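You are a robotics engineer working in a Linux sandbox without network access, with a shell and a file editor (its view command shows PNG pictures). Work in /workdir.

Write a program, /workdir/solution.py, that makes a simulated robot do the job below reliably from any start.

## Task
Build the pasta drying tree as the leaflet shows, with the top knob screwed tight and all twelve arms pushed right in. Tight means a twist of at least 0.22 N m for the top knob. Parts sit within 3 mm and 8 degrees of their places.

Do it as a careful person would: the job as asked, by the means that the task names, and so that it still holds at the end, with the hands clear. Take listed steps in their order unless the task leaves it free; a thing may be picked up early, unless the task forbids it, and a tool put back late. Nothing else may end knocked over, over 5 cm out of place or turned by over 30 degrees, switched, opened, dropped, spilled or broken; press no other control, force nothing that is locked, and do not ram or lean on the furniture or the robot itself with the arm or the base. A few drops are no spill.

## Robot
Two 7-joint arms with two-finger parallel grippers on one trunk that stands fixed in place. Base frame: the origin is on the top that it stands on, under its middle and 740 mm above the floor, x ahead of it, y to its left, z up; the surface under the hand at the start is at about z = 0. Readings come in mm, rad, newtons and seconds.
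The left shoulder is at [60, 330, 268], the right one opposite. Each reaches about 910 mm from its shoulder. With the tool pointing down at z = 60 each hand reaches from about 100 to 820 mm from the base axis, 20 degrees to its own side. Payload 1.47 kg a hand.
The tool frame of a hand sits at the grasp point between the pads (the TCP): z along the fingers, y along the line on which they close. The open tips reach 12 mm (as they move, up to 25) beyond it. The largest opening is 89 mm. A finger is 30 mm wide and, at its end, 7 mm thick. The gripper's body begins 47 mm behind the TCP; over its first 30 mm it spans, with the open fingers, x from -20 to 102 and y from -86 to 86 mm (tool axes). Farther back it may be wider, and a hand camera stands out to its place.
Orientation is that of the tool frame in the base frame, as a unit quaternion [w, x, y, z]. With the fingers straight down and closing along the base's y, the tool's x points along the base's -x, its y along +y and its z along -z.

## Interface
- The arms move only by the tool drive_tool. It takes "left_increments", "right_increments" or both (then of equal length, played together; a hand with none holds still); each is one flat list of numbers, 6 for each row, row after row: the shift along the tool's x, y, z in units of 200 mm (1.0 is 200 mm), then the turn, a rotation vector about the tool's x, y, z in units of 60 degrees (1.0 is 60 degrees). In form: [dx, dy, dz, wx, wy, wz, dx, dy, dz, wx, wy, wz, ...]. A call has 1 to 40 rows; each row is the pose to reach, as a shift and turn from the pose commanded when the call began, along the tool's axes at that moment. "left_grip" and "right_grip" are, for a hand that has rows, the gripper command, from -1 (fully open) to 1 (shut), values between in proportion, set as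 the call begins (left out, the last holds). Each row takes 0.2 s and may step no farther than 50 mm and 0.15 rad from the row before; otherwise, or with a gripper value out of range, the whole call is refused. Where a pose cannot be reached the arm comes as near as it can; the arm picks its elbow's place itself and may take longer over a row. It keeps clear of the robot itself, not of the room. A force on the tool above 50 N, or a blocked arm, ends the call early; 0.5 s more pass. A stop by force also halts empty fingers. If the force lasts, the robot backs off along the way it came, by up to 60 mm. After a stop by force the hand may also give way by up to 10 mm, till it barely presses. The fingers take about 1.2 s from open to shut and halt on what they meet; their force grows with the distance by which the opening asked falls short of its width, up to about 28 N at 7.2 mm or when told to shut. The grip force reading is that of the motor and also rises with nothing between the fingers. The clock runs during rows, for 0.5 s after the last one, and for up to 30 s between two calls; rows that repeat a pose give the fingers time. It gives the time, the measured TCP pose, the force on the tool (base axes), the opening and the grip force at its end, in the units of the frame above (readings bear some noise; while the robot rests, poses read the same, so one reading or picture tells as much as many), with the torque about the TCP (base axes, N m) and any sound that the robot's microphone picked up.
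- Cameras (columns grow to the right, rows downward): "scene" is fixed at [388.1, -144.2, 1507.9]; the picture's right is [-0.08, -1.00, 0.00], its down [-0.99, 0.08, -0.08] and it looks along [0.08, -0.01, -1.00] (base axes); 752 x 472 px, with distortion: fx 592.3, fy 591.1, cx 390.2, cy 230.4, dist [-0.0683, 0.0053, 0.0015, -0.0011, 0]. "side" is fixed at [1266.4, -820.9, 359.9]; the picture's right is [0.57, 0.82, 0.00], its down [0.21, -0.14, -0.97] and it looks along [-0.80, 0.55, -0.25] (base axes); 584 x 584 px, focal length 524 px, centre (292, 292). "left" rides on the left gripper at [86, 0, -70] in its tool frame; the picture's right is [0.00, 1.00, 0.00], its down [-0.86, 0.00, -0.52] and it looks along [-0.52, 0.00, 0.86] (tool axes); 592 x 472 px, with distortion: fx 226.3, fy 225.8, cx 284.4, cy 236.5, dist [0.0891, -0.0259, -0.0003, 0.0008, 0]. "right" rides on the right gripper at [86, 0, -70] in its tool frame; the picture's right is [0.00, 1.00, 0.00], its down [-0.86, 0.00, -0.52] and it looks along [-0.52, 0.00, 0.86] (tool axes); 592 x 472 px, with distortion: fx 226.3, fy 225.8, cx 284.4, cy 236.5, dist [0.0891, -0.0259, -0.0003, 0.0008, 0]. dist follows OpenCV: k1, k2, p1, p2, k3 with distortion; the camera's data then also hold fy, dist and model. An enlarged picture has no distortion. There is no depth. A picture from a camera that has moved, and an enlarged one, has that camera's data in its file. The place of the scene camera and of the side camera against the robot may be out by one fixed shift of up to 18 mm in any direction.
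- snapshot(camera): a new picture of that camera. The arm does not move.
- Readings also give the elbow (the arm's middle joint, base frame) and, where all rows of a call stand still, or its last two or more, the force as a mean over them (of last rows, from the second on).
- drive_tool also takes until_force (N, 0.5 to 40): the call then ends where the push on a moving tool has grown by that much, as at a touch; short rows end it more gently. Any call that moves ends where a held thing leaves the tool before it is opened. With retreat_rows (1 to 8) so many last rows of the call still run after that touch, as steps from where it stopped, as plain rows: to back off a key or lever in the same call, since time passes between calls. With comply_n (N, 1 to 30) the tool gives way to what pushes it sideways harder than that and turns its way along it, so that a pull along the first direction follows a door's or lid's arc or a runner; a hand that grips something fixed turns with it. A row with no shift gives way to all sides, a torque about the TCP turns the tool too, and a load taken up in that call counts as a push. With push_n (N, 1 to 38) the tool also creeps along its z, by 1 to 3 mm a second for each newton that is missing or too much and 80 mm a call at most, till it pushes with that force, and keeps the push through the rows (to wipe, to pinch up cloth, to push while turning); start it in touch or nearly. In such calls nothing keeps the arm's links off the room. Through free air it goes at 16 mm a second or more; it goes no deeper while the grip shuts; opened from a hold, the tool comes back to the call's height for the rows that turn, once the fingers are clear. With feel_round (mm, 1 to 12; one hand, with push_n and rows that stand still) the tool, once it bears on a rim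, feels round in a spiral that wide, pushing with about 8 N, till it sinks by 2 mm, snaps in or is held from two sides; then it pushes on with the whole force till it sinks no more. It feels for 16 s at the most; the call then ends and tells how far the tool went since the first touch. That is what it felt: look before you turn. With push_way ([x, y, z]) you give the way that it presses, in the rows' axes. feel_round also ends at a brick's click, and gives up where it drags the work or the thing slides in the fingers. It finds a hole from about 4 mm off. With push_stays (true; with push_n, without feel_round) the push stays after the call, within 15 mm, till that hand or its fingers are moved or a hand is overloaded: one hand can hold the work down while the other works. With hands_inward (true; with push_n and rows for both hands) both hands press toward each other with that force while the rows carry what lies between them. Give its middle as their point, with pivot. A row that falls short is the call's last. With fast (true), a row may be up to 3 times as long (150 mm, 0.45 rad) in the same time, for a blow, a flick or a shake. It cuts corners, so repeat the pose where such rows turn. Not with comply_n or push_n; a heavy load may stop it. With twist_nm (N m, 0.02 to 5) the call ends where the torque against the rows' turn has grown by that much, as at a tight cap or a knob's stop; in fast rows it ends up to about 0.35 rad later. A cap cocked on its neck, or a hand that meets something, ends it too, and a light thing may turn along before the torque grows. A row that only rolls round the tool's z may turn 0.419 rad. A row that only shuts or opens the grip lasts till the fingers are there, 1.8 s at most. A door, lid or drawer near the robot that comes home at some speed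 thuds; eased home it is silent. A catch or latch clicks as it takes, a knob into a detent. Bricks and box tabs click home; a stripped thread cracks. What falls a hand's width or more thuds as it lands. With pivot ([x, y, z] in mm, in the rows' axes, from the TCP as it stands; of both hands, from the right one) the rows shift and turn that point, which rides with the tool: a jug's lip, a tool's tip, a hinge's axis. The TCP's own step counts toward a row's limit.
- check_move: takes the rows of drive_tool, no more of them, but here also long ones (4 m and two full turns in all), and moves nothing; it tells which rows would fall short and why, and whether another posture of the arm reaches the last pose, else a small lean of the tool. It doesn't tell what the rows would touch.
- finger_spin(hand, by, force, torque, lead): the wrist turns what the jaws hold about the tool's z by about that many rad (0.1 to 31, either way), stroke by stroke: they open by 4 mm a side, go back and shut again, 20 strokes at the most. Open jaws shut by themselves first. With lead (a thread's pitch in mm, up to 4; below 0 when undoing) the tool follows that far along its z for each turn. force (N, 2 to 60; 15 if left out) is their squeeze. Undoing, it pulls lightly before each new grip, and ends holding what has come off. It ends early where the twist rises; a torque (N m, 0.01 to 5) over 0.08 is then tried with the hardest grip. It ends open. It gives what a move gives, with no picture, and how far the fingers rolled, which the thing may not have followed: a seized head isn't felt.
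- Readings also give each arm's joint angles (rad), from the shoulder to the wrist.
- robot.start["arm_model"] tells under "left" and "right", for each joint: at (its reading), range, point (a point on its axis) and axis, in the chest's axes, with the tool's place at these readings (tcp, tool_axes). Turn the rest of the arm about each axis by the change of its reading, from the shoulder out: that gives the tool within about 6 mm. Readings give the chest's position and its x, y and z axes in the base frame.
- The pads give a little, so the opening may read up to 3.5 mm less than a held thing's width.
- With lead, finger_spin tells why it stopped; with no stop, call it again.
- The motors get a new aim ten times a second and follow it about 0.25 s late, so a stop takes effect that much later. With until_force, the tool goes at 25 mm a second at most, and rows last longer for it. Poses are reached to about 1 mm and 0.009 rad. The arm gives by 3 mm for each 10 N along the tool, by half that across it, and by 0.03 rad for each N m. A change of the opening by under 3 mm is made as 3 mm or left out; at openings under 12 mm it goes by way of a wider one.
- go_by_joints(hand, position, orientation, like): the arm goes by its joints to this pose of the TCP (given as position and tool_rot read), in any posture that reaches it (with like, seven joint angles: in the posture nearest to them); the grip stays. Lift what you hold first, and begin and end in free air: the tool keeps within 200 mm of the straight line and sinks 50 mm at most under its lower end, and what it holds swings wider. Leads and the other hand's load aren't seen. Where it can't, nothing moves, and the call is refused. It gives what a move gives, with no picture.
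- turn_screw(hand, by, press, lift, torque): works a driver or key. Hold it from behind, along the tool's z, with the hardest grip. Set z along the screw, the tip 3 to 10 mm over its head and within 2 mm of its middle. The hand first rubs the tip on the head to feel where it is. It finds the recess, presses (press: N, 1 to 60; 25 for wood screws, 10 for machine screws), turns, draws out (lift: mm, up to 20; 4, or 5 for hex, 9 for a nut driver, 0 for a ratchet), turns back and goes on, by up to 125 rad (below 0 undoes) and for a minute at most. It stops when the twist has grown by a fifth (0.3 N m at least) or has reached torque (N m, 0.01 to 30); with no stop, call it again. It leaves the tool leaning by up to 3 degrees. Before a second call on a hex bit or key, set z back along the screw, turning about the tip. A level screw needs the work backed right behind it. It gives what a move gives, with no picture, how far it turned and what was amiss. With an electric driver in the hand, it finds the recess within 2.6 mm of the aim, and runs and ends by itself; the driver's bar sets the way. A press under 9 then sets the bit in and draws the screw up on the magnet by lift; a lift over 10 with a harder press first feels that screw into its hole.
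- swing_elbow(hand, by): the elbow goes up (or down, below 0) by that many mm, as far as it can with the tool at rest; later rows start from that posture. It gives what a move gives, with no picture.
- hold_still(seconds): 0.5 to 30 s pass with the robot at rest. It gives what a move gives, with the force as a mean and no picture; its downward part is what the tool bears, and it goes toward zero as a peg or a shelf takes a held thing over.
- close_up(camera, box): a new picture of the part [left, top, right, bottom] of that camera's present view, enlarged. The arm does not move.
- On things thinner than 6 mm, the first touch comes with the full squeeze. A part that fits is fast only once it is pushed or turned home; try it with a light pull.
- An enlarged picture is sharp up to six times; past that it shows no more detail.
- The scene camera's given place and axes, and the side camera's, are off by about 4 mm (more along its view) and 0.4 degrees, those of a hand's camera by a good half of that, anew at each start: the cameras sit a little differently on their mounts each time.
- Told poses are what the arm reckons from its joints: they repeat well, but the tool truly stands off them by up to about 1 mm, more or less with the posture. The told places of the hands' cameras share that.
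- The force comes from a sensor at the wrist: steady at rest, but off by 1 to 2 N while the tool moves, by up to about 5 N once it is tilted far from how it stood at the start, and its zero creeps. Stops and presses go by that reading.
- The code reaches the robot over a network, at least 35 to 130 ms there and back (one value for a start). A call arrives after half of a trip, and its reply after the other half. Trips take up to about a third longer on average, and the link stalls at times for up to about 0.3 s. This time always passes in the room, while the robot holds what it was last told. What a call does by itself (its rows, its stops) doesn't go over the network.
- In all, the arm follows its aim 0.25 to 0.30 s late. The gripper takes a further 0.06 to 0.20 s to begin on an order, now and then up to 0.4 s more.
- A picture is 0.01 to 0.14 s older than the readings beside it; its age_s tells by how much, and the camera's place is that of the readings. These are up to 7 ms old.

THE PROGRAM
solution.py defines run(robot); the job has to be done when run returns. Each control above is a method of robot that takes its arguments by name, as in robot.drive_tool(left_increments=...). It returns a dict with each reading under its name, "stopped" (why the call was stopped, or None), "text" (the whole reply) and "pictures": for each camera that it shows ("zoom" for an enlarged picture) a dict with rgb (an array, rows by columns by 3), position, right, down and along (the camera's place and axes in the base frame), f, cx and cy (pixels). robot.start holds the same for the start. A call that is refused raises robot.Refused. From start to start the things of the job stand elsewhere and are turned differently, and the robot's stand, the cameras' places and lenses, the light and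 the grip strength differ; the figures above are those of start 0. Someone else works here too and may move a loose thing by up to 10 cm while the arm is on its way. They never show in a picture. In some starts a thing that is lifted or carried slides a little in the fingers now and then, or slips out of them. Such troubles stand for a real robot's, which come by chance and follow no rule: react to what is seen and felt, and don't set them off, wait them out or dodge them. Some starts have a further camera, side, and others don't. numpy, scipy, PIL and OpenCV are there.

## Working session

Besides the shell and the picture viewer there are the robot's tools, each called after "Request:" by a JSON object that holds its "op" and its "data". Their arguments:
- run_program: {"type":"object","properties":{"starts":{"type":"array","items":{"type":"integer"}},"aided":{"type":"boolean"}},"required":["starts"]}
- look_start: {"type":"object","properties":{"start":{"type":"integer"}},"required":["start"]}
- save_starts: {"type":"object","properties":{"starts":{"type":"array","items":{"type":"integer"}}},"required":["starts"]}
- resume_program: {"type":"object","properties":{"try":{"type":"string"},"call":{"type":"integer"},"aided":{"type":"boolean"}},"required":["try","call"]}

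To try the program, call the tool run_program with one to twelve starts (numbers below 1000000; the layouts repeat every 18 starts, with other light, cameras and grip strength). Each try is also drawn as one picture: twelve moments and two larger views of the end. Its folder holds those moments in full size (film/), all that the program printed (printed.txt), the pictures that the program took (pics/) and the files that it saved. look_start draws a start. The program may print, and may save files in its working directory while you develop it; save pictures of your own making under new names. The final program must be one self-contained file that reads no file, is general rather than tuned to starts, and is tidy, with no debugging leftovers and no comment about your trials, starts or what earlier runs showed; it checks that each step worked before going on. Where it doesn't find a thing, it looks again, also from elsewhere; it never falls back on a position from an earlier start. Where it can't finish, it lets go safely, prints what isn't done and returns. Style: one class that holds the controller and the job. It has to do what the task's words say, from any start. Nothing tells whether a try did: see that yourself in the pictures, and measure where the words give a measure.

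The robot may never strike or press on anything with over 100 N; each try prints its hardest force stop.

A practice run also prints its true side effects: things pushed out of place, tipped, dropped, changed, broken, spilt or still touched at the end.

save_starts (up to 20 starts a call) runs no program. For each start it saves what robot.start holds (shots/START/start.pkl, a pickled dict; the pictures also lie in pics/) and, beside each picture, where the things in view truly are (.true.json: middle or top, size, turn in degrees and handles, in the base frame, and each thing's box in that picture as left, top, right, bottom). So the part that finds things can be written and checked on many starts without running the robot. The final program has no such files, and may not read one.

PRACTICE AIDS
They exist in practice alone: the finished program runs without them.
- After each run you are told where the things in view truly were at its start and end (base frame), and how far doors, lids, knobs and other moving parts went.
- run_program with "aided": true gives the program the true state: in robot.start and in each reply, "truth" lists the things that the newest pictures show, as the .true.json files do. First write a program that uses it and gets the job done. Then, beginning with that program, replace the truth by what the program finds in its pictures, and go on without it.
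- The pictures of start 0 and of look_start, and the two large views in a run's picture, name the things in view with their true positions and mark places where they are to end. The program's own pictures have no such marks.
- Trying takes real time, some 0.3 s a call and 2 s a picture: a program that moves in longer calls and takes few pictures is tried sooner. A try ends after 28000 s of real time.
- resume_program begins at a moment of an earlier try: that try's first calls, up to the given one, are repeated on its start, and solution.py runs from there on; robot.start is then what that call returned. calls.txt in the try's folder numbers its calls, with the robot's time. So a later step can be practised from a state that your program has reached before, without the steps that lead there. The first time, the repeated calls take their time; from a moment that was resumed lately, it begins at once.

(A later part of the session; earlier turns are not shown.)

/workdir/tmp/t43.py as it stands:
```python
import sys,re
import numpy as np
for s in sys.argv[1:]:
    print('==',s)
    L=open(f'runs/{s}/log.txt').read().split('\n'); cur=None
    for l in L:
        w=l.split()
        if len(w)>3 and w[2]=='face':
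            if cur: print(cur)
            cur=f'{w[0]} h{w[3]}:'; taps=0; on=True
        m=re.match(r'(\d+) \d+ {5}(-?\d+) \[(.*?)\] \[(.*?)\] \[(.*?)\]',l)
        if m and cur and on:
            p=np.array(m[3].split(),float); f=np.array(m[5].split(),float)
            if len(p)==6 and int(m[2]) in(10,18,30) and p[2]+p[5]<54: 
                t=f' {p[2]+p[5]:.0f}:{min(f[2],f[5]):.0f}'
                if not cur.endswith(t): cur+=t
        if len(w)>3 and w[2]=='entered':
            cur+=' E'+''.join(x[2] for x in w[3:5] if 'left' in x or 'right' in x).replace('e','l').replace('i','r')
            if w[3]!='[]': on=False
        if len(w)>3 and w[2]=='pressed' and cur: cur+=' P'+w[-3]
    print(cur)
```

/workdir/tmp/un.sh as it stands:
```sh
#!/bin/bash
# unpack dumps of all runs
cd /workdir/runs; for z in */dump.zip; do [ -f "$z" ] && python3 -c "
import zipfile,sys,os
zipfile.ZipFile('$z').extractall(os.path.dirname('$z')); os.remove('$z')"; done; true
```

```bash
cd /workdir; bash tmp/un.sh >/dev/null 2>&1; df -h . | tail -1; python3 tmp/t43.py 035_start{140,141,142,143,144,145,146,147,148,149,150,151}; grep -H "hardest\|thud" runs/035*/log.txt | cut -c1-220; grep -H "twists" runs/035*/log.txt | cut -c1-200
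```

```text
/dev/vda        252G   18G   65G  22% /
== 035_start140
382 h11: 53:0 49:-0 46:5 46:10 46:12 46:16 46:18 E 46:-4 46:-3 46:-2 46:3 46:6 46:9 46:13 46:17 45:18 44:20 40:20 36:21 34:23 30:23 26:24 25:28 23:28 P23.06
517 h1: 53:0 37:5 37:10 37:14 37:18 El El E P23.51
726 h3: 53:-0 49:-0 47:5 46:10 45:14 42:14 38:14 E 39:-3 39:-2 39:-1 39:4 38:8 38:12 38:16 38:20 37:23 34:24 30:24 29:26 22:23 P23.46
842 h2:
865 h2: 54:1 52:5 47:4 47:9 47:14 47:18 E 47:-5 47:-3 47:-2 47:2 46:8 46:13 46:17 46:20 43:20 39:21 37:22 34:24 30:23 27:25 25:28 23:28 P[36.53
974 h0: 54:0 49:-0 46:6 46:10 46:13 44:16 43:16 41:16 39:16 38:16 36:17 E 36:-5 36:-3 36:2 36:6 36:10 36:14 34:18 31:18 27:18 26:21 26:25 26:27 24:28 21:28 P23.12
1118 h10: 53:-0 46:5 46:11 46:15 46:16 44:17 43:17 41:16 40:16 38:16 E 38:-4 38:-3 38:2 38:6 38:10 38:13 37:17 36:18 35:22 32:22 29:22 27:23 26:25 24:26 21:27 P22.86
== 035_start141
310 h1: 49:-0 46:6 46:10 46:15 45:17 44:16 44:17 42:16 41:17 E 41:-3 41:2 41:7 41:10 40:13 40:17 36:17 35:19 34:22 31:22 28:22 26:24 25:27 24:28 P22.95
433 h11: 50:-0 46:5 46:8 46:13 46:16 46:17 45:17 E 45:-3 45:2 45:6 45:10 45:14 44:18 43:19 39:18 36:18 35:20 32:21 28:21 26:24 25:28 24:28 P22.33
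554 h9: 54:0 51:2 51:5 51:8 46:7 46:12 46:15 44:17 43:16 42:17 E 42:-4 42:-3 42:1 42:4 42:9 42:12 42:16 40:17 36:17 35:20 35:22 33:24 30:24 28:25 25:26 23:27 P22.6
658 h10: 52:0 46:7 46:12 45:16 45:18 E 45:-4 45:0 45:7 45:12 45:16 43:19 40:20 36:20 33:21 33:26 32:27 30:27 23:24 P21.7
789 h8: 53:-0 50:4 50:7 44:6 44:9 42:12 38:12 E 38:-3 38:-2 38:3 38:7 37:11 36:13 31:13 27:13 26:16 26:20 26:24 26:27 24:28 P22.01
920 h6: 53:-0 46:5 46:10 46:12 43:15 40:14 37:14 E 36:-3 37:-3 36:-2 36:3 36:6 36:9 36:15 36:18 36:21 34:25 30:24 28:25 25:27 23:28 P22.13
== 035_start142
290 h1: 53:-0 49:-0 47:5 47:8 46:12 46:16 46:18 E 46:-4 46:-2 46:-3 46:3 46:7 46:10 45:14 45:17 45:20 45:23 44:27 41:28 39:26 37:28 34:28 27:23 25:25 24:28 P23.47
424 h3: 52:0 47:6 46:9 46:12 42:12 41:14 40:15 39:18 E 39:-4 39:-2 39:3 39:7 39:11 39:14 38:17 36:18 33:19 28:19 27:22 27:26 20:23 P23.7
543 h5: 53:-0 47:6 47:10 47:13 46:17 E 46:-4 46:-2 46:-3 46:2 46:6 46:9 46:12 46:16 46:19 42:19 41:21 40:24 38:26 34:26 31:26 26:26 24:28 P[36.91
659 h6: 53:0 49:0 46:5 46:10 46:14 46:16 45:18 E 45:-3 46:-2 46:3 45:6 45:11 45:14 44:17 42:19 42:21 34:19 34:22 30:24 26:24 25:28 19:22 P23.34
776 h8: 54:-0 50:0 46:5 46:10 45:13 40:12 38:12 E 38:-3 38:-2 38:-0 38:4 38:9 37:13 37:17 36:21 36:24 33:24 29:25 26:26 21:24 P23.52
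907 h10: 53:-0 49:-0 47:5 46:10 46:14 46:17 E 46:-2 46:2 46:7 46:11 46:14 45:17 45:21 43:24 43:27 35:22 34:25 31:27 28:28 26:28 24:28 P23.15
== 035_start143
360 h3: 53:-0 47:6 47:10 43:12 40:13 38:15 E 38:-4 38:1 38:3 38:8 37:13 36:18 33:18 29:18 28:20 27:23 27:26 25:27 22:28 P23.63
537 h5: 54:0 53:6 53:10 53:13 53:18 El E P[38.05 P23.65
761 h7: 53:-0 49:-0 47:6 46:10 43:11 38:11 E 38:-5 38:0 38:5 37:10 36:13 36:18 34:21 32:22 28:22 26:24 26:26 24:28 P22.88
875 h8: 53:2 53:6 53:10 49:11 46:10 44:13 Er E P23.44
1148 h10: 53:-0 50:1 50:7 50:11 50:17 El E P23.04
1655 h0: 53:-0 46:6 46:10 43:11 38:11 E 38:-5 38:-4 38:-3 38:2 38:7 37:10 36:12 33:14 29:15 26:16 22:17 P[38.12
== 035_start144
375 h11: 52:1 52:5 52:8 52:11 52:14 49:14 46:15 42:14 El E P[36.16
576 h1: 53:0 47:5 47:9 47:13 44:14 41:14 38:15 E 38:-3 38:-2 38:3 38:6 38:10 37:13 37:17 35:19 32:20 27:18 27:22 24:23 P22.09
689 h3: 50:-0 47:5 47:8 46:12 46:16 46:17 E 46:-3 46:-2 46:-3 46:3 46:6 46:10 45:13 45:17 43:18 39:18 36:17 36:20 35:23 33:25 29:25 26:26 23:28 P22.15
802 h2: 54:1 54:4 54:8 54:9 53:13 53:17 54:18 El E P22.44
963 h0: 53:0 49:0 46:4 46:9 46:13 46:16 46:17 E 46:-3 46:-2 46:2 46:7 45:12 45:16 45:19 44:21 39:20 36:21 34:22 30:21 27:22 26:24 26:27 15:21 P22.43
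1115 h10: 49:-0 44:5 43:8 43:12 43:16 43:17 Elr El El El El
1416 h10: 46:-0 44:-0 42:-0 42:3 42:7 42:9 46:-0 45:-0 43:-0 41:-0 39:0 38:0 36:1 26:4 26:10 26:14 26:18 El El E P20.99
== 035_start145
401 h3: 54:-0 49:1 47:5 47:9 47:12 46:16 46:17 45:17 44:18 E 44:-4 44:-3 43:-2 43:2 43:6 43:8 43:12 43:15 41:17 38:18 35:18 33:20 30:20 26:21 26:25 24:28 P22.87
534 h5: 52:-0 47:5 46:8 45:10 42:11 37:11 E 37:-3 37:-2 37:-3 37:2 37:6 37:10 35:11 33:12 30:12 27:13 27:17 27:22 27:24 26:28 24:28 P21.88
653 h7: 52:0 47:6 47:10 47:12 44:12 40:12 38:12 E 37:-4 38:-3 38:-2 37:-1 38:1 38:4 38:7 38:11 38:14 37:16 37:20 36:22 33:22 29:23 28:25 27:28 24:28 P22.05
763 h6: 53:0 49:0 46:6 46:10 46:14 46:18 E 46:-5 46:1 46:3 46:7 46:12 45:15 45:18 44:21 40:20 37:21 35:23 34:26 31:27 27:27 22:26 P[36.84
895 h8: 53:0 37:5 37:8 37:12 37:15 37:18 Elr Elr E P23.07
1146 h10: 50:2 50:6 50:8 50:13 48:15 46:15 42:15 40:16 El E P21.3
== 035_start146
441 h9: 52:0 45:5 45:11 42:12 38:12 34:12 E 34:-8 34:-5 34:-4 34:3 34:8 32:12 29:12 26:14 26:20 26:25 20:23 P22.66
550 h11: 53:-0 46:7 47:13 47:18 E 46:-3 46:2 46:7 46:13 46:18 46:24 42:25 38:25 34:25 30:25 26:26 17:19 P22.73
656 h1: 51:3 51:6 51:12 51:17 Elr Er E P22.57
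888 h2: 54:0 49:0 46:7 46:12 44:13 39:13 36:14 E 36:-6 36:-0 36:5 36:12 36:16 36:22 33:23 29:22 26:23 25:25 23:27 P22.51
1083 h4: 54:0 49:0 37:6 37:11 37:16 37:18 Elr Er Er E P26.48 P21.6
1404 h6: 54:0 49:0 44:5 44:9 44:14 43:17 42:17 Elr Elr Elr El El
1673 h6: 46:-0 43:-0 43:2 42:8 42:11 46:-1 44:-0 42:0 42:3 42:7 42:10 47:-1 46:-0 47:-0 44:-1 43:-0 42:2 42:8 42:10 46:-1 45:-0 44:-0 42:0 42:3 42:7 42:11 46:-0 45:-0 44:-0 41:-0 41:3 41:8 41:10 46:0 47:-0 46:-0 44:-1 43:-1 41:-0 41:3 41:8 41:10 46:0 46:-0 45:-0 42:-0 42:0 42:2 41:9 41:10 46:-0 46:-1 44:-0 42:-0 41:2 41:8 41:10 46:-0 45:-0 43:-0 41:-0 41:1 41:6 41:10 46:0 46:-1 43:0 42:-0 41:2 41:8 41:10 45:0 45:-0 46:-0 43:-0 41:-0 41:3 41:7 41:11 46:0 45:0 44:-0 42:-1 42:0 41:-0 40:3 41:8 40:12 45:-0 43:-0 42:-0 40:-0 40:3 40:9 40:10 46:-0 45:-0 44:0 41:0 39:1 39:4 40:9 39:9 45:0 45:-0 44:-0 43:-0 41:-0 40:2 40:4 40:9 46:0 45:-0 45:0 42:-0 41:-0 40:0 40:4 39:10 39:14 38:17 38:16 36:15 22:0 El
== 035_start147
322 h11: 53:-0 50:-0 46:5 46:9 46:11 44:14 40:14 37:15 E 37:-4 37:-2 37:0 37:4 37:7 37:12 37:14 36:18 36:20 35:23 34:24 30:25 28:25 25:26 24:28 P23.44
444 h9: 54:-0 50:-0 46:6 46:9 46:13 46:16 44:17 E 43:-3 44:-3 44:-2 44:2 44:6 43:10 43:13 43:17 41:18 36:17 34:19 31:20 27:20 26:23 26:27 24:28 14:19 P23.35
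568 h7: 49:-0 46:5 46:9 44:12 42:12 38:13 36:13 E 36:-3 36:2 36:6 36:8 36:12 36:15 34:18 32:18 30:20 28:21 26:22 26:25 18:22 P22.84
671 h8: 52:-0 46:5 46:8 46:13 46:16 46:17 46:18 E 46:-4 46:-3 46:-1 46:1 46:4 46:6 46:10 46:13 45:18 45:22 44:26 41:26 38:26 34:26 30:27 26:27 24:28 P23.22
814 h6: 53:-0 49:-0 36:4 36:8 36:12 36:15 36:18 Elr Er Er E P21.96
1228 h4: 52:0 36:5 36:9 36:12 36:17 Elr Elr E P23.26
== 035_start148
310 h9: 53:0 49:-0 47:5 47:10 46:15 46:17 46:16 46:18 E 46:-4 46:-2 46:-3 46:4 46:7 46:11 45:15 45:19 45:22 44:25 40:24 37:25 34:27 31:28 29:27 26:28 24:28 22:28 P22.36
428 h11: 54:0 49:0 46:6 46:9 46:13 42:15 42:17 E 42:-2 42:2 42:7 42:10 41:13 41:17 41:21 37:20 36:24 34:25 31:28 28:26 25:27 22:27 P22.87
546 h1: 54:14 54:17 54:19 Elr El E P22.6
781 h2: 52:3 52:5 52:9 52:13 52:17 52:18 El E P22.46
1025 h4: 52:3 52:6 52:10 52:13 52:16 51:18 El El
1237 h4:
1251 h4:
1266 h4: 46:-0 44:-0 42:2 42:3 42:7 42:10 47:-0 45:-1 42:-0 41:1 38:-0 37:-0 36:6 36:9 36:13 33:14 29:14 26:15 E 26:-4 26:-3 27:-4 26:-2 26:-3 26:2 26:6 26:10 26:12 25:16 24:19 21:18 P22.46
1403 h6: 53:0 49:-0 46:6 46:10 46:15 46:17 46:18 E 46:-4 46:-3 46:2 46:5 46:11 46:15 45:19 44:21 44:25 43:27 40:27 38:27 35:27 32:28 29:26 24:26 P[36.99 P[44.18 P[37.49 P22.59
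== 035_start149
373 h3: 54:2 53:5 53:10 54:12 53:16 53:17 El E P22.71
545 h1: 53:0 51:3 47:5 47:9 44:10 41:10 37:10 E 38:-4 37:-3 38:-3 37:3 38:6 37:10 37:14 37:18 37:20 37:24 36:26 33:26 30:27 28:27 24:27 P22.44
669 h11: 53:-0 49:-0 47:6 47:10 46:14 46:17 44:16 43:16 42:16 42:17 41:18 E 40:-3 40:-0 40:4 40:8 40:12 40:15 38:17 36:17 35:22 34:23 28:22 26:25 25:27 23:28 P22.89
784 h10: 51:1 46:5 46:9 46:13 46:17 46:18 E 45:-4 45:-3 46:2 45:7 45:10 45:14 45:18 44:21 40:21 36:20 35:22 33:25 30:25 25:24 24:28 P22.13
1001 h8: 53:0 48:-0 36:4 36:8 36:12 36:15 36:18 Elr Elr Er Er
1312 h8: 47:-0 44:-0 42:-0 40:0 38:-0 36:0 26:5 26:9 26:12 26:16 26:17 26:19 Er Er E P22.4
1750 h6: 53:0 46:5 46:10 46:14 46:18 E 46:-4 46:-3 46:2 46:7 46:11 46:15 45:20 45:23 42:24 38:23 35:23 32:23 28:24 25:25 24:28 P22.65
== 035_start150
409 h3: 53:0 46:5 46:9 46:13 43:13 39:13 36:14 E 36:-4 37:-3 36:-3 36:2 36:5 36:8 36:12 36:16 36:20 34:23 29:22 29:25 28:27 24:27 22:27 P22.96
531 h5: 54:0 49:0 46:6 47:9 46:14 42:13 39:14 36:14 E 36:-3 36:2 36:7 36:10 36:14 35:17 31:16 28:17 28:20 28:25 27:27 20:23 P23.1
652 h7: 52:1 47:5 46:10 46:14 45:16 42:16 41:16 39:16 38:16 E 37:-3 38:-2 38:0 38:3 38:6 37:10 37:14 36:18 36:21 34:22 29:21 27:24 26:27 18:23 P22.75
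789 h8: 53:0 52:5 52:8 51:12 48:13 46:14 44:16 Er E P22.59
1000 h10: 50:1 46:5 46:10 45:14 44:15 41:16 38:15 37:16 E 37:-3 36:-1 36:0 36:4 36:8 36:12 35:16 35:20 35:23 32:24 28:24 26:26 22:26 P22.31
1137 h0: 53:-0 49:0 46:6 46:10 45:13 41:12 36:12 E 36:-3 37:-2 36:3 36:8 36:13 36:17 36:21 34:22 31:25 28:25 24:26 17:22 P22.45
== 035_start151
270 h1: 53:-0 49:-0 48:6 48:9 47:14 47:17 47:18 E 46:-5 46:-3 47:-3 46:3 46:6 46:10 46:13 46:17 43:18 40:18 38:19 37:22 36:26 32:26 28:26 24:28 P22.31
386 h3:
408 h3: 54:0 49:0 47:5 47:9 47:12 44:14 41:14 38:13 E 38:-3 38:-2 38:-3 38:1 38:6 37:10 37:14 37:18 37:22 37:26 34:27 30:26 26:27 25:28 23:28 P22.47
519 h5: 54:-0 51:2 47:6 47:9 46:13 45:14 42:15 40:14 37:15 E 37:-3 37:-1 37:2 37:6 36:10 36:14 37:17 37:22 37:26 34:28 33:27 29:27 27:27 24:27 P23.27
633 h6: 52:-0 46:5 46:10 44:13 42:14 38:12 E 37:-3 37:4 37:8 37:13 36:16 36:21 36:25 34:26 30:26 26:25 24:27 21:27 P21.35
744 h8: 50:1 50:4 45:6 46:12 46:15 46:18 E 46:-4 45:-3 45:-2 45:4 45:8 45:12 45:16 44:19 41:19 39:21 35:21 32:22 29:23 26:24 25:27 17:20 P[37.54
897 h10:
940 h10: 53:0 51:3 51:5 51:9 45:8 45:12 45:16 44:19 E 44:-4 45:-3 44:-4 45:2 45:7 44:11 44:17 44:21 44:25 41:26 37:26 33:25 30:26 25:26 22:28 P21.28
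runs/035_start151/log.txt:902 1234   ! go_by_joints heard: thud, thud | stopped (left hand): the held thing left the tool
runs/035_start140/log.txt:319 499 twists [0.07 0.13 0.15 0.18 0.2  0.21 0.26 0.29 0.33] [-0.7 -0.8  8.6] [ 376.5 -290.5  322.3]
runs/035_start141/log.txt:263 450 twists [0.05 0.05 0.19 0.27 0.3 ] [-0.2 -1.1  7.9] [ 399.7 -290.3  322.1]
runs/035_start142/log.txt:254 432 twists [0.13 0.14 0.17 0.21 0.21 0.25 0.28 0.3 ] [-0.1 -0.6  8.8] [ 390.3 -269.5  321.8]
runs/035_start143/log.txt:322 576 twists [0.04 0.11 0.22 0.24 0.22 0.28 0.31] [0.  0.4 5.9] [231.2 -49.8 319.6]
runs/035_start144/log.txt:352 569 twists [0.05 0.16 0.2  0.23 0.27 0.3 ] [-1.3 -0.3  7.4] [ 405.9 -214.5  322.1]
runs/035_start145/log.txt:377 647 twists [0.02 0.07 0.21 0.24 0.3 ] [0.  0.9 9. ] [411.4 278.6 321.2]
runs/035_start146/log.txt:401 725 twists [0.02 0.02 0.06 0.17 0.27 0.36] [ 0.3 -1.   7.6] [169.1 -18.6 319.9]
runs/035_start147/log.txt:298 523 twists [0.05 0.14 0.16 0.19 0.21 0.24 0.26 0.31] [-0.6 -0.9  6.8] [ 420.9 -230.   320.2]
runs/035_start148/log.txt:272 481 twists [0.03 0.19 0.22 0.25 0.27 0.32] [-0.4 -0.4  7.2] [ 391.2 -260.   320.8]
runs/035_start149/log.txt:349 605 twists [0.04 0.05 0.21 0.26 0.28 0.3 ] [-0.3 -0.5  7.6] [ 388.  -282.4  321.4]
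runs/035_start150/log.txt:356 569 twists [0.05 0.07 0.21 0.26 0.29 0.31] [ 0.  -0.5  7.7] [ 380.4 -265.2  320.7]
runs/035_start151/log.txt:235 401 twists [0.03 0.06 0.07 0.24 0.27 0.29 0.32] [-1.7 -0.3  7.1] [ 392.5 -319.1  321.3]
```

```bash
cd /workdir; awk '/== push in 2 arms/{f=1} f' runs/035_start146/log.txt | grep -v "^[0-9]* [0-9]*     " | cut -c1-200 | head -170
```

```text
1331 1945 == push in 2 arms cpu 82 real 3592 mem 355
1331 1945 turn -60.0 right 0.61
1338 1956   locate right [-0.1   0.1  -0.69] [-0.78  0.01  0.08] [0.86 0.91 0.86 0.8  0.85 0.69 0.6  0.82 0.7  0.96 0.92]
1342 1966   torque [0.06, 0.01, 0.41] [ 0.6 -0.5  0. ]
1343 1967   torque [0.08, -0.02, -0.07] [-0.1 -0.7  0.1]
1346 1970   locate right [-0.42 -0.67 -0.3 ] [-0.41  0.04  0.18] [0.92 1.   0.8  0.56 0.89 0.63 0.7  0.8  0.6  0.82 1.  ]
1346 1970 pair 6 -47 2.8
1346 1970 choose_arm left 15.79 ('left', array([240., 300.,   6.]), True)
1353 1981 measure arm [238.14 299.84   6.01] [16.51  0.98] [0.22, 0.88, 0.99] (0.99, 6.0, 1.0) True
1355 1986   ! drive_tool stopped in row 13 (left hand): the force on the tool changed by as much as was asked
1357 1988 take left arm [-0.04 -0.18 -3.33] 11.5
1359 1991 put_away left left arm [260. 300.   6.]
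1361 1993   hold left arm 0.77 0.77 [ 0.58 -0.12 -1.45  0.14 -1.82  0.  ] tip [-0.11 -0.17  0.92] 
1363 1998   ! drive_tool stopped in row 11 (left hand): the force on the tool changed by as much as was asked
1365 2001 choose_arm left 19.88 ('left', array([260., 300.,   6.]), True)
1368 2003 measure arm [260.21 299.68   4.15] [146.01   0.41] [0.07, 0.82, 0.98] (0.98, 4.1, 0.4) True
1370 2008   ! drive_tool stopped in row 13 (left hand): the force on the tool changed by as much as was asked
1372 2011 take left arm [-0.13 -0.08 -3.13] 11.5
1374 2013 put_away left left arm [250. 330.   6.]
1376 2015   hold left arm 0.77 0.81 [-0.03 -0.21 -0.04  0.16  0.03  0.  ] tip [-0.02 -0.27 -0.08] 
1378 2019   ! drive_tool stopped in row 11 (left hand): the force on the tool changed by as much as was asked
1380 2022 choose_arm left 24.57 ('left', array([250., 330.,   6.]), False)
1386 2031 measure arm [249.84 329.61   6.  ] [137.89   0.  ] [0.07, 0.77] (0.8, 5.2, -0.4) True
1388 2035   ! drive_tool stopped in row 12 (left hand): the force on the tool changed by as much as was asked
1390 2038 take left arm [ 2.89  0.21 -4.12] 11.5
1392 2041 choose_arm right 25.08 ('right', array([  84.03, -492.95,    9.5 ]), False)
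1399 2053 measure arm [  84.64 -493.62    9.91] [141.12  -1.35] [0.63, 0.88, 0.99] (0.99, 9.9, -1.4) True
1402 2060 take right arm [-0.26 -0.09 -0.84] 11.5
1404 2062 face 6 2.55
1423 2089   hold left arm 0.89 0.93 [ 0.85  0.01  0.09 -0.08 -1.   -0.  ] tip [-0.41  0.12  1.36] 
1424 2089   hold right arm 0.82 0.88 [ 0.92  0.05  0.52 -0.32 -1.34 -0.  ] tip [-0.65  0.43  2.32] 
1424 2089   locate left [ 0.13 -0.17 -0.24] [ 0.3  -0.34 -0.41] [0.86 0.86 0.36 0.   0.41 0.05 0.78 0.52 0.44 0.87 0.57 0.89]
1424 2089   locate right [ 0.54  0.04 -0.16] [0.01 0.27 0.44] [0.85 0.91 0.35 0.55 0.25 0.55 0.   0.38 0.05 0.9  0.46 0.82]
1424 2089   locate left [-0.12  0.06 -0.05] [ 0.23 -0.18 -0.01] [0.88 0.89]
1424 2089   locate right [0.06 0.05 0.08] [ 0.2   0.11 -0.26] [0.88 0.82]
1431 2098 tap 0 0 ['left', 'right'] 58.0 49.05
1456 2125 entered ['left', 'right'] 43.85 41.89 [-0.01 -0.21]
1462 2132 tap 0 2.3 ['left', 'right'] 58.0 48.71
1488 2159 entered ['left', 'right'] 41.72 39.84 [-0.22 -0.56]
1495 2167 tap 0 -2.3 ['left', 'right'] 58.0 54.93
1503 2176 tap 2 1.2 ['left', 'right'] 58.0 55.14
1511 2185 tap -2 1.2 ['left', 'right'] 58.0 54.8
1529 2204 entered ['left', 'right'] 54.8 54.44 [-0.14 -0.08]
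1535 2211 tap 0 4.6 ['left', 'right'] 58.0 48.81
1557 2235 entered ['left'] 48.06 46.82 [-0.47 -3.11]
1564 2243 tap 2 -1.2 ['left'] 47.62 46.86
1573 2253 tap -2 -1.2 ['left'] 47.62 46.98
1581 2262 tap 2 3.5 ['left'] 47.62 46.89
1590 2272 tap -2 3.5 ['left'] 47.62 46.41
1599 2282 tap 0 -4.6 ['left'] 47.62 46.32
1608 2292 tap 2 -3.5 ['left'] 47.62 46.02
1618 2303 tap -2 -3.5 ['left'] 47.62 45.72
1629 2316 tap 0 6.9 ['left'] 47.62 45.99
1639 2326 tap 4 0 ['left'] 47.62 45.45
1649 2338 tap -4 0 ['left'] 47.62 45.02
1670 2360 entered ['left'] 45.02 40.8 [ 0.14 -2.25]
Could not push in 2 arms: an arm did not go into its hole
1673 2365 == push in 2 arms cpu 87 real 4707 mem 355
1673 2365 pair 6 -47 2.8
1673 2365 face 6 2.37
1678 2370   hold left arm 0.25 0.68 [-12.1   -1.     0.26  -2.53   0.21   0.  ] tip [-11.84   2.16  -0.09] SLID
1679 2370   locate left [-0.34 -0.06 -0.23] [-0.02 -0.58 -2.53] [0.85 0.46 0.72 0.   0.73 0.45 0.48 0.77 0.39 0.45 0.48 0.74]
1679 2370   locate right [-0.19 -0.41 -0.8 ] [-0.55 -0.15 -3.29] [0.87 0.8  0.58 0.56 0.75 0.66 0.45 0.34 1.   0.92 0.46]
1679 2370   locate left [-0.18  0.05  0.1 ] [ 0.27 -0.2  -0.1 ] [0.91 0.74]
1690 2386 tap 0 0 ['left'] 42.0 41.75
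1698 2394 tap 0 2.3 ['left'] 42.0 41.55
1709 2406 tap 0 -2.3 ['left'] 42.0 41.82
1718 2416 tap 2 1.2 ['left'] 42.0 41.59
1729 2428 tap -2 1.2 ['left'] 42.0 41.24
1741 2441 tap 0 4.6 ['left'] 42.0 40.95
1752 2453 tap 2 -1.2 ['left'] 42.0 41.28
1761 2463 tap -2 -1.2 ['left'] 42.0 41.17
1770 2473 tap 2 3.5 ['left'] 42.0 40.8
1780 2484 tap -2 3.5 ['left'] 42.0 40.9
1791 2496 tap 0 -4.6 ['left'] 42.0 40.7
1803 2509 tap 2 -3.5 ['left'] 42.0 40.27
1814 2521 tap -2 -3.5 ['left'] 42.0 40.12
1825 2533 tap 0 6.9 ['left'] 42.0 39.38
1835 2544 tap 4 0 ['left'] 42.0 40.27
1845 2555 tap -4 0 ['left'] 42.0 39.37
1865 2576 entered ['left'] 39.37 22.27 [ 0.55 -2.88]
Could not push in 2 arms: an arm did not go into its hole
1868 2582 == push in 2 arms cpu 90 real 5468 mem 355
1868 2582 put_away left left arm [279.58 139.7   22.  ]
1880 2605   hold left arm 0.18 0.42 [-12.18  -1.59   9.54   2.56  -3.04  -0.  ] tip [-16.07  -4.87  12.71] SLID
Could not push in 2 arms: the arm met nothing to lie on
1884 2612 == push in 2 arms cpu 94 real 5513 mem 355
1884 2612 put_away left left arm [315.81 135.05  22.  ]
1887 2616   hold left arm 0.3 0.42 [ 2.98  0.28  1.25 -0.61  1.85 -0.  ] tip [ 5.69  1.17 -0.23] SLID
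Could not push in 2 arms: the arm met nothing to lie on
1891 2624 == push in 2 arms cpu 95 real 5526 mem 355
1891 2624 put_away left left arm [240. 330.   6.]
1894 2628   hold left arm 0.46 0.46 [ 1.36  0.16  0.16 -0.36  0.38  0.  ] tip [ 1.92  0.69 -0.17] 
Could not push in 2 arms: the arm met nothing to lie on
1898 2637 == push in 2 arms cpu 96 real 5541 mem 355
1898 2637 put_away left left arm [249.84 329.61   6.  ]
1902 2642   hold left arm 0.3 0.53 [ 8.81  0.9   8.25  0.43 -6.06 -0.  ] tip [-0.38  0.25 13.25] SLID
Could not push in 2 arms: the arm met nothing to lie on
1906 2650 == push in 2 arms cpu 97 real 5557 mem 355
1906 2650 put_away left left arm [ 240. -370.    6.]
1920 2671   hold left arm 0.56 0.64 [-1.54  0.31 -6.76  0.05  2.09  0.  ] tip [ 1.99  0.23 -8.71] SLID
Could not push in 2 arms: the arm met nothing to lie on
1924 2680 == push in 2 arms cpu 98 real 5595 mem 355
1924 2680 put_away left left arm [-90. 110.   6.]
1924 2680 no route left [ 1.36 -0.36  1.17  2.54 -0.13  1.18  2.37] True
1926 2689 no route left [ 1.36 -0.36  1.17  2.54 -0.13  1.18  2.37] True
1939 2720   hold left arm 0.56 0.6 [ 0.27 -0.04  0.93 -0.13 -0.33 -0.  ] tip [-0.25  0.16  1.24] 
Could not push in 2 arms: the arm met nothing to lie on
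1943 2728 == push in 2 arms cpu 115 real 5669 mem 370
1943 2728 put_away left left arm [ -80. -160.    6.]
1943 2728 no route left [-0.27 -0.81  2.13  1.67  0.12  1.28  1.96] True
1943 2728 no route left [-0.27 -0.81  2.13  1.67  0.12  1.28  1.96] True
1943 2728 no route left [ 2.8   0.74 -0.91  1.67  0.03  1.27  2.02] True
1943 2728 no route left [ 2.8   0.74 -0.91  1.67  0.03  1.27  2.02] True
Could not push in 2 arms: the left hand found no way
1943 2728 put_away left left arm [-100. -160.    6.]
1943 2728 no route left [-0.62 -1.43  1.51  0.96  1.05  2.15  2.3 ] True
1947 2758 no route left [-0.62 -1.43  1.51  0.96  1.05  2.15  2.3 ] True
1947 2758 no route left [ 2.53  1.43 -1.63  0.96  1.05  2.15  2.3 ] True
1949 2768 no route left [ 2.53  1.43 -1.63  0.96  1.05  2.15  2.3 ] True
Could not clear the left hand: the left hand found no way
1949 2768 put_away left left arm [-120.  -90.    6.]
1949 2768 no route left [ 1.23  0.64  0.71  1.65 -0.02  1.47 -2.44] True
1972 2807   hold left arm 0.74 0.72 [-0.24  0.14  1.1   0.16 -0.   -0.  ] tip [-0.25 -0.11  1.09] 
Could not clear the left hand: the arm met nothing to lie on
1976 2815 put_away left left arm [ -90. -330.    6.]
1982 2827   hold left arm 0.64 0.64 [-0.69  0.04 -1.22 -0.06  0.79  0.  ] tip [ 0.53  0.14 -1.97] 
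1984 2830   ! drive_tool left hand out of reach, approached as far as the arm can: row 4 (row 4: the arm would meet the robot's body; short by 7.0 mm and 0.0 rad)
Not done: push in 2 arms
1992 2848 end cpu 161 real 5832
```

```bash
cd /workdir; cat tmp/lp.sh; bash tmp/lp.sh 035_start147 1228 1345 170
```

```text
#!/bin/bash
# lp.sh run from to : log with compact press rows, between call numbers
awk -v a=$2 -v b=$3 '($1+0>=a && $1+0<=b) || (/^[A-Z]/ && n>=a && n<=b) {print} $1+0>0{n=$1}' /workdir/runs/$1/log.txt | awk '{gsub(/\[ */,"["); gsub(/  +/," "); print}' | awk -F'[][]' '{if ($1 ~ /^[0-9]+ [0-9]+ -?[0-9]+ $/) print $1, $2, "|", $6; else print}' | cut -c1-${4:-190}
1228 1693 face 4 1.03
1242 1716 hold left arm 0.81 0.81 [0.77 0.07 -0.51 -0.37 -0.6 0. ] tip [0.1 0.48 0.32] 
1243 1716 hold right arm 0.82 0.93 [0.19 0.13 -0.59 -0.52 -0.69 0. ] tip [-0.55 0.7 0.36] 
1243 1716 locate left [-0.39 0.36 0.14] [-0.4 -0.09 2.44] [0.93 0.2 0.3 0. 0.4 0.27 0.59 0.45 0.69 0.76 0.67 0.81]
1243 1716 locate right [0.44 -0.07 0.03] [0.39 -0.59 1.43] [0.79 0.48 0. 0.61 0.15 0.88 0.3 0.38 0.9 0.15 0.94 0.82]
1243 1716 locate left [-0.03 0. 0.02] [-0.37 0.06 -0.39] [0.95 0.81]
1243 1716 locate right [-0.09 -0.19 -0.54] [0.26 0.15 0.81] [0.91 0.82]
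1246 1721 10  0.4 0.6 32.6 -0. 0.9 32.9 | 0. 0. 0. 0. 0. 0.
1247 1722 10  -0.6 -0.1 29.6 1. -0.5 30.6 | 0.2 0. 0.2 -0.2 0. 0.1
1248 1723 10  -0.5 -0.2 27.8 -0.2 -0.5 28.3 | 0. 0.4 0. -0.2 0. 0.1
1249 1724 10  0.7 0.6 25.7 0.1 -0.3 26.4 | 0.4 0.9 0.8 -0. -0.1 0.1
1249 1724 tap 0 0 ['left', 'right'] 58.0 52.08
1249 1724 5  0.7 0.6 25.7 0.1 -0.3 26.4 | 0.4 0.9 0.8 -0. -0.1 0.1
1250 1725 5  0.8 0.4 23.8 -0.4 -0.1 24.1 | 0.2 0.1 0. -0. -0.6 0.1
1251 1726 5  -0.1 0. 21.9 0.1 0.4 22.1 | 1. 0.1 0.1 0.8 -1.5 0.6
1252 1728 5  0.1 0.2 19.8 -0.5 0.8 20.4 | 1. 1.1 0.4 1. -0.5 1.2
1253 1728 5  -0.7 -0. 17.6 0.5 0.6 18.8 | 1. 0.1 0.4 0.4 1.9 2.5
1254 1730 5  -0.6 0. 16.7 0.4 0.5 19.6 | 0.4 0.6 3. 0.2 1.6 3.5
1255 1731 5  -0.6 -0. 16.4 0.8 0.1 19.9 | 1.5 1.4 4.7 0.9 0.3 5.4
1255 1731 18  -0.6 -0. 16.4 0.8 0.1 19.9 | 1.5 1.4 4.7 0.9 0.3 5.4
1256 1732 18  -1.3 -0.4 16.3 0.8 -0.1 20.2 | 1.6 1.2 8.6 1.1 1.3 9.1
1257 1733 18  -1.3 -0.5 15.8 -0. -0.2 20.5 | 2.1 1.7 12.5 1.7 0.9 12.7
1258 1734 18  -2. -0.3 15.1 0.2 -0.1 20.8 | 2.4 2.4 17.2 1.8 -0.2 17.6
1258 1734 -3  -2. -0.3 15.1 0.2 -0.1 20.8 | 2.4 2.4 17.2 1.8 -0.2 17.6
1259 1735 -3  -0.6 -0.6 15.8 -0.5 -0.1 20.3 | -0. 0.6 8. 0.1 1.9 9.5
1260 1736 -3  1.1 -0.2 15.6 -1.5 -0.2 20.4 | -0.3 -0.3 3.3 0. 0.7 3.7
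1261 1737 -3  2.8 0.1 17.8 -0.4 -0.8 23.1 | -0.9 0. -0.4 -1.2 -0.6 -0.4
1262 1738 -3  1.7 0.2 18.7 0.1 -0.7 25.3 | 0.4 -0.1 0. 0. -0.5 -0.1
1263 1739 -3  0.6 0.1 20.5 0.1 -0.7 25.9 | 0.9 0.3 -0.2 0.6 -1.9 -0.4
1264 1740 -3  0.1 -0.3 22.4 -0. -0.2 27.6 | 0.8 0.3 0. 0.3 -2.6 -0.7
1265 1741 -3  0.2 0.1 23.4 0.1 0.4 28.7 | 0.6 0.3 -0.4 0.3 -1.3 -0.6
1266 1742 -3  -0.1 -0.1 25.9 0.2 0.9 30.6 | 0.2 0.1 -0.1 -0.1 0.3 -0.1
1267 1743 -3  -0.1 -0.2 27. 0. -0.2 31.5 | 0.1 0.1 -0.2 -0.1 -0.1 0.1
1268 1744 -3  0.1 0.9 27.8 -0.1 -0.2 33.7 | 0.3 0. 0.2 -0.3 0.1 0.1
1269 1746 -3  -0.2 0.1 30.3 -0.5 0.1 36.  | 0.4 0. 0. 0. 0.1 0. 
1270 1747 -3  -0.2 0.3 32.4 -0.7 -0.2 36.9 | 0.6 -0.3 0.1 -0.1 0. 0.3
1271 1748 -3  -0.1 -0.1 33.6 0.4 -0.2 38.9 | 0.4 -0.1 -0.2 -0.1 0.2 0.2
1272 1749 -3  0.4 0.1 35.2 -0.1 0.5 40.9 | 0.4 -0.1 0.2 -0.3 0. 0.3
1273 1750 -3  -0.6 0.1 37.2 -0.3 0.5 42.2 | 0.5 -0.1 -0.1 -0.2 -0.1 0.1
1274 1751 -3  -0.2 -0.1 38.8 0.5 0.2 44.3 | 0.2 0.1 0.1 -0.3 0. 0.3
1275 1752 -3  -0. -0.4 40.6 -0. -0.5 46.2 | 0.3 -0.1 0.1 -0.1 0. -0. 
1275 1752 entered ['left', 'right'] 36.37 35.9 [0.11 -0.01]
1277 1755 10  0.5 -0. 32.9 0.6 -0. 32.7 | 0. 0. 0. 0. 0. 0.
1278 1756 10  -0.1 -0.2 30.6 -0.9 0.5 30.6 | -0.1 0. 0.1 -0. -0.2 0.1
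1279 1757 10  0.2 0.8 28.6 0.8 -0. 28.  | -0. -0.2 0.1 0.2 0.1 0.1
1280 1758 10  0.2 -0.2 26.5 -0.4 -0.1 25.8 | 0. -0.4 0. 0.1 -1. 0.2
1280 1758 tap 0 0 ['left', 'right'] 58.0 52.3
1280 1758 5  0.2 -0.2 26.5 -0.4 -0.1 25.8 | 0. -0.4 0. 0.1 -1. 0.2
1281 1759 5  0.4 0. 23.9 -0.2 0.2 24.4 | 0. -0.4 0. -0.2 -0.2 0.3
1282 1760 5  -0.6 -0.3 22.1 0.3 0.1 22.6 | 0.3 0.3 0.3 0.1 0. 0.2
1283 1761 5  -0.4 -0.3 20.3 0.4 0.3 20.7 | 0.2 0. 0.3 0.2 0.9 0.9
1284 1762 5  0.2 -0.4 17.7 0. 0.7 18.6 | 0.5 0.1 0.5 0.4 2.5 2.5
1285 1763 5  -0.2 -0.3 16.5 0.3 -0.2 19.6 | 1.2 -0.4 3.8 0.7 0.4 4.1
1286 1764 5  -0.1 -0.4 16.5 -0.1 -0.3 19.6 | 0.8 -0.5 4.3 0.8 0.4 4.9
1286 1764 18  -0.1 -0.4 16.5 -0.1 -0.3 19.6 | 0.8 -0.5 4.3 0.8 0.4 4.9
1287 1765 18  -0.7 -0.4 16. 0.4 -0.4 20.2 | 1.4 -0.3 7.8 0.9 -0.1 7.7
1288 1766 18  -1.6 -0.3 15.9 0.8 -0.3 20.1 | 1.4 -0.1 12.2 0.6 -0.5 12.4
1289 1767 18  -1.4 -0.3 15.4 0.1 -0. 20.5 | 1.7 0.5 15.8 1.4 -1.2 16. 
1290 1768 18  -1.9 -0.5 15.2 0.6 -0. 20.7 | 1.7 0.7 17.7 0.7 -0.7 18. 
1290 1768 -3  -1.9 -0.5 15.2 0.6 -0. 20.7 | 1.7 0.7 17.7 0.7 -0.7 18. 
1291 1769 -3  -0.2 -0.4 15.9 -1.1 -0.1 20.  | -0.3 -0.2 10.1 0.3 -0.1 10.9
1292 1770 -3  1. -0.2 16. -1.6 0. 19.7 | -0.6 -1.4 3.6 -0.1 0.5 4.5
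1293 1772 -3  2.4 0.4 16.7 -1.1 -0.5 20.5 | -1.5 -1.8 -1.9 -1.6 -0.7 -2.3
1294 1772 -3  1.3 1.2 17.6 0.8 -0.5 22.5 | -0.7 -1.9 -0.7 -1. -0.9 -1.1
1295 1774 -3  0.2 1.7 19.3 0. -0.3 23.5 | 0.2 -0.4 0.2 -0.3 -2.2 -0.4
1296 1775 -3  1. 1. 20.4 0.9 0.4 25.3 | 0.1 1.4 -0.3 -0.2 -0.8 -0.5
1297 1776 -3  0.6 0.8 22.7 -0.1 0.5 26.2 | 0.5 2.5 0. -0.2 0.2 -0.3
1298 1777 -3  0.6 0.1 23.5 -0.2 0.2 28.2 | 0.1 2.6 0. -0.1 0.1 -0. 
1299 1778 -3  -1. -0.4 25.8 -0.2 0.3 29.7 | 0.3 1. -0.6 -0.1 0.2 0.1
1300 1779 -3  0.2 -0.6 26.9 0.3 0.1 31.7 | 0.1 0.3 0. -0.2 0.2 -0.3
1301 1780 -3  0.1 -0.4 28.4 -0.4 0.3 32.6 | -0. 0.4 0.1 -0.1 -0.1 -0.1
1302 1781 -3  0.1 -0.6 30.3 0.3 -0.1 34.2 | 0. 0.1 -0.3 -0.1 0.1 -0.3
1303 1782 -3  0.1 0.3 31.2 0.1 -0.2 35.5 | 0.2 0. -0.1 0.1 0.4 -0.1
1304 1783 -3  0.2 -0. 33.6 0.3 -0.1 37.5 | 0. 0.1 -0.1 -0.2 0.2 -0.2
1305 1784 -3  0. 0.4 34.8 -0.7 -0.2 38.7 | 0.3 0. 0. -0.4 0. -0. 
1306 1785 -3  -0.1 0.5 37.1 0.2 0.8 40.7 | 0.1 0.3 0. -0.1 0.1 -0.3
1307 1786 -3  0.1 -0.4 38.4 0.7 -0.5 41.8 | 0.1 -0.2 0.4 -0.3 -0.1 -0.1
1308 1787 -3  0.3 -0.6 40.6 -0. 0.6 43.7 | -0. 0. 0.1 0. -0.1 0. 
1308 1787 entered ['left', 'right'] 36.08 35.9 [0.1 0. ]
1310 1790 10  -0.6 0.6 32.2 -0.7 -0.5 32.6 | 0. 0. 0. 0. 0. 0.
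1311 1791 10  -0.8 0.9 30.8 -0.6 0.2 30.7 | 0.1 0.2 -0.1 -0.2 0.2 -0.1
1312 1792 10  0.5 0.2 28.6 -0.4 0.3 28.8 | -0. 0.3 0.2 -0.2 0.3 -0.2
1313 1793 10  0.5 -0. 26.1 0.2 0.1 26.5 | 0. 0.3 0. 0.1 0.2 0.1
1313 1793 tap 0 0 ['left', 'right'] 58.0 52.6
1313 1793 5  0.5 -0. 26.1 0.2 0.1 26.5 | 0. 0.3 0. 0.1 0.2 0.1
1314 1794 5  -0.7 -0.1 24. 0.3 0. 24.2 | 0.4 1.1 0.1 0.3 0.1 -0.1
1315 1795 5  -0.2 -0.2 22. 0.2 -0. 22.  | -0.1 0.6 -0. -0.2 2.6 0.8
1316 1796 5  -0. -0.5 19.7 0.2 0. 20.2 | -0.2 0.6 0.1 -0.1 1.1 1.2
1317 1797 5  -0.2 -0.4 17.5 0.5 0.1 19.6 | 0.4 0.3 -0.3 0.2 1. 1.5
1318 1798 5  -0. -0.3 16.1 0.3 -0.2 19.9 | 0.5 0.5 1.7 0.4 0.3 2.6
1319 1800 5  -0.2 -0.3 15.7 -0.2 -0.5 20.3 | 1.1 0.9 5.1 0.8 -0.1 5.7
1319 1800 18  -0.2 -0.3 15.7 -0.2 -0.5 20.3 | 1.1 0.9 5.1 0.8 -0.1 5.7
1320 1800 18  -0.8 -0.4 15.7 0.9 -0.6 20.2 | 0.9 0.4 9.1 0.2 0.1 10.1
1321 1802 18  -1.4 -0.5 15.3 1. -0.5 20.5 | 1.4 0.9 12.8 0.6 -1.6 13.1
1322 1803 18  -1.9 -0.6 15. 0.9 -0.3 20.9 | 1.9 1.4 16.9 0.9 -1.6 17.4
1323 1804 18  -1.2 -0.7 14.8 -0.1 0.1 21.  | 1.6 1.2 17.3 1.4 -2.3 17.6
1323 1804 entered [] 36.02 35.82 (-3, -3)
1323 1804 30  -1.2 -0.7 14.8 -0.1 0.1 21.  | 1.6 1.2 17.3 1.4 -2.3 17.6
1324 1805 30  -1.4 -0.7 14.6 -0.1 -0. 21.2 | 1.7 1.5 20.9 1.1 -2.3 21.3
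1325 1806 30  -1.6 -0.8 14.4 0.1 0. 21.3 | 1.7 1.5 25.5 0.8 -1.4 25.2
1326 1807 30  -2. -0.5 13.5 0.3 0.7 19.2 | 2.1 2.1 27. 1. -0.8 26.4
1327 1808 30  -1.4 0.1 12.4 0.1 1. 17.4 | 1.3 2.2 27.6 0.9 -0.1 26.1
1328 1809 30  -1.3 0.3 11.3 0.3 1.3 14.4 | 0.5 3. 27.1 -0. 0.5 25.1
1329 1810 30  -0.8 -0.1 10.5 -0. 1.1 13.5 | 0.6 2.8 28. 0.4 0.6 26.6
1329 1810 0  -0.8 -0.1 10.5 -0. 1.1 13.5 | 0.6 2.8 28. 0.4 0.6 26.6
1330 1811 0  0.2 -0.4 10.7 -0.7 0.2 13.  | -0.5 1.4 21.7 -0.1 2.3 20.9
1331 1812 0  1.7 -0.3 11. -1.3 -0.4 12.8 | -1.8 -0.5 13.4 -1. 3.4 13.5
1332 1813 0  2.5 0.3 11.8 -1.8 -0.2 12.1 | -1.8 -1.5 6.1 -1.5 2.9 6.8
1333 1814 0  3.2 0.6 11.6 -1.6 -0.7 12.4 | -3. -2.5 -0.8 -2.1 2. -0.2
1340 1819 locate left [-0.33 0.48 -0.16] [0.09 0.03 0.45] [0.84 0.1 0.32 0.15 0.5 0.3 0.65 0.72 0.28 0.46 0.48]
1340 1819 inspect left [13.9 1.54 1.3 ] [0.93 0.8 0.9 0.72]
1340 1819 locate right [0.77 -0.62 -0.57] [-0.08 -0.62 0.39] [0.75 0.47 0.45 0.43 0.3 0.74 0.34 0.31 0.96 0.36 0.64]
1340 1819 inspect right [13. -0.8 0.69] [0.89 0.74 0.95 0.73]
1343 1825 4  -0.7 -0.1 3.9 0.9 -0.3 4.2 | 0. 0. 0. 0. 0. 0.
1344 1826 4  0.6 -0.8 1.5 -1.5 -0.5 2.  | 0.2 -0.4 0.1 0.2 -0.4 0.2
1345 1827 4  0.2 0. 1.1 0.4 -0.6 0.8 | 0.3 -0.4 -0.1 0.1 -0.3 0.1
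```

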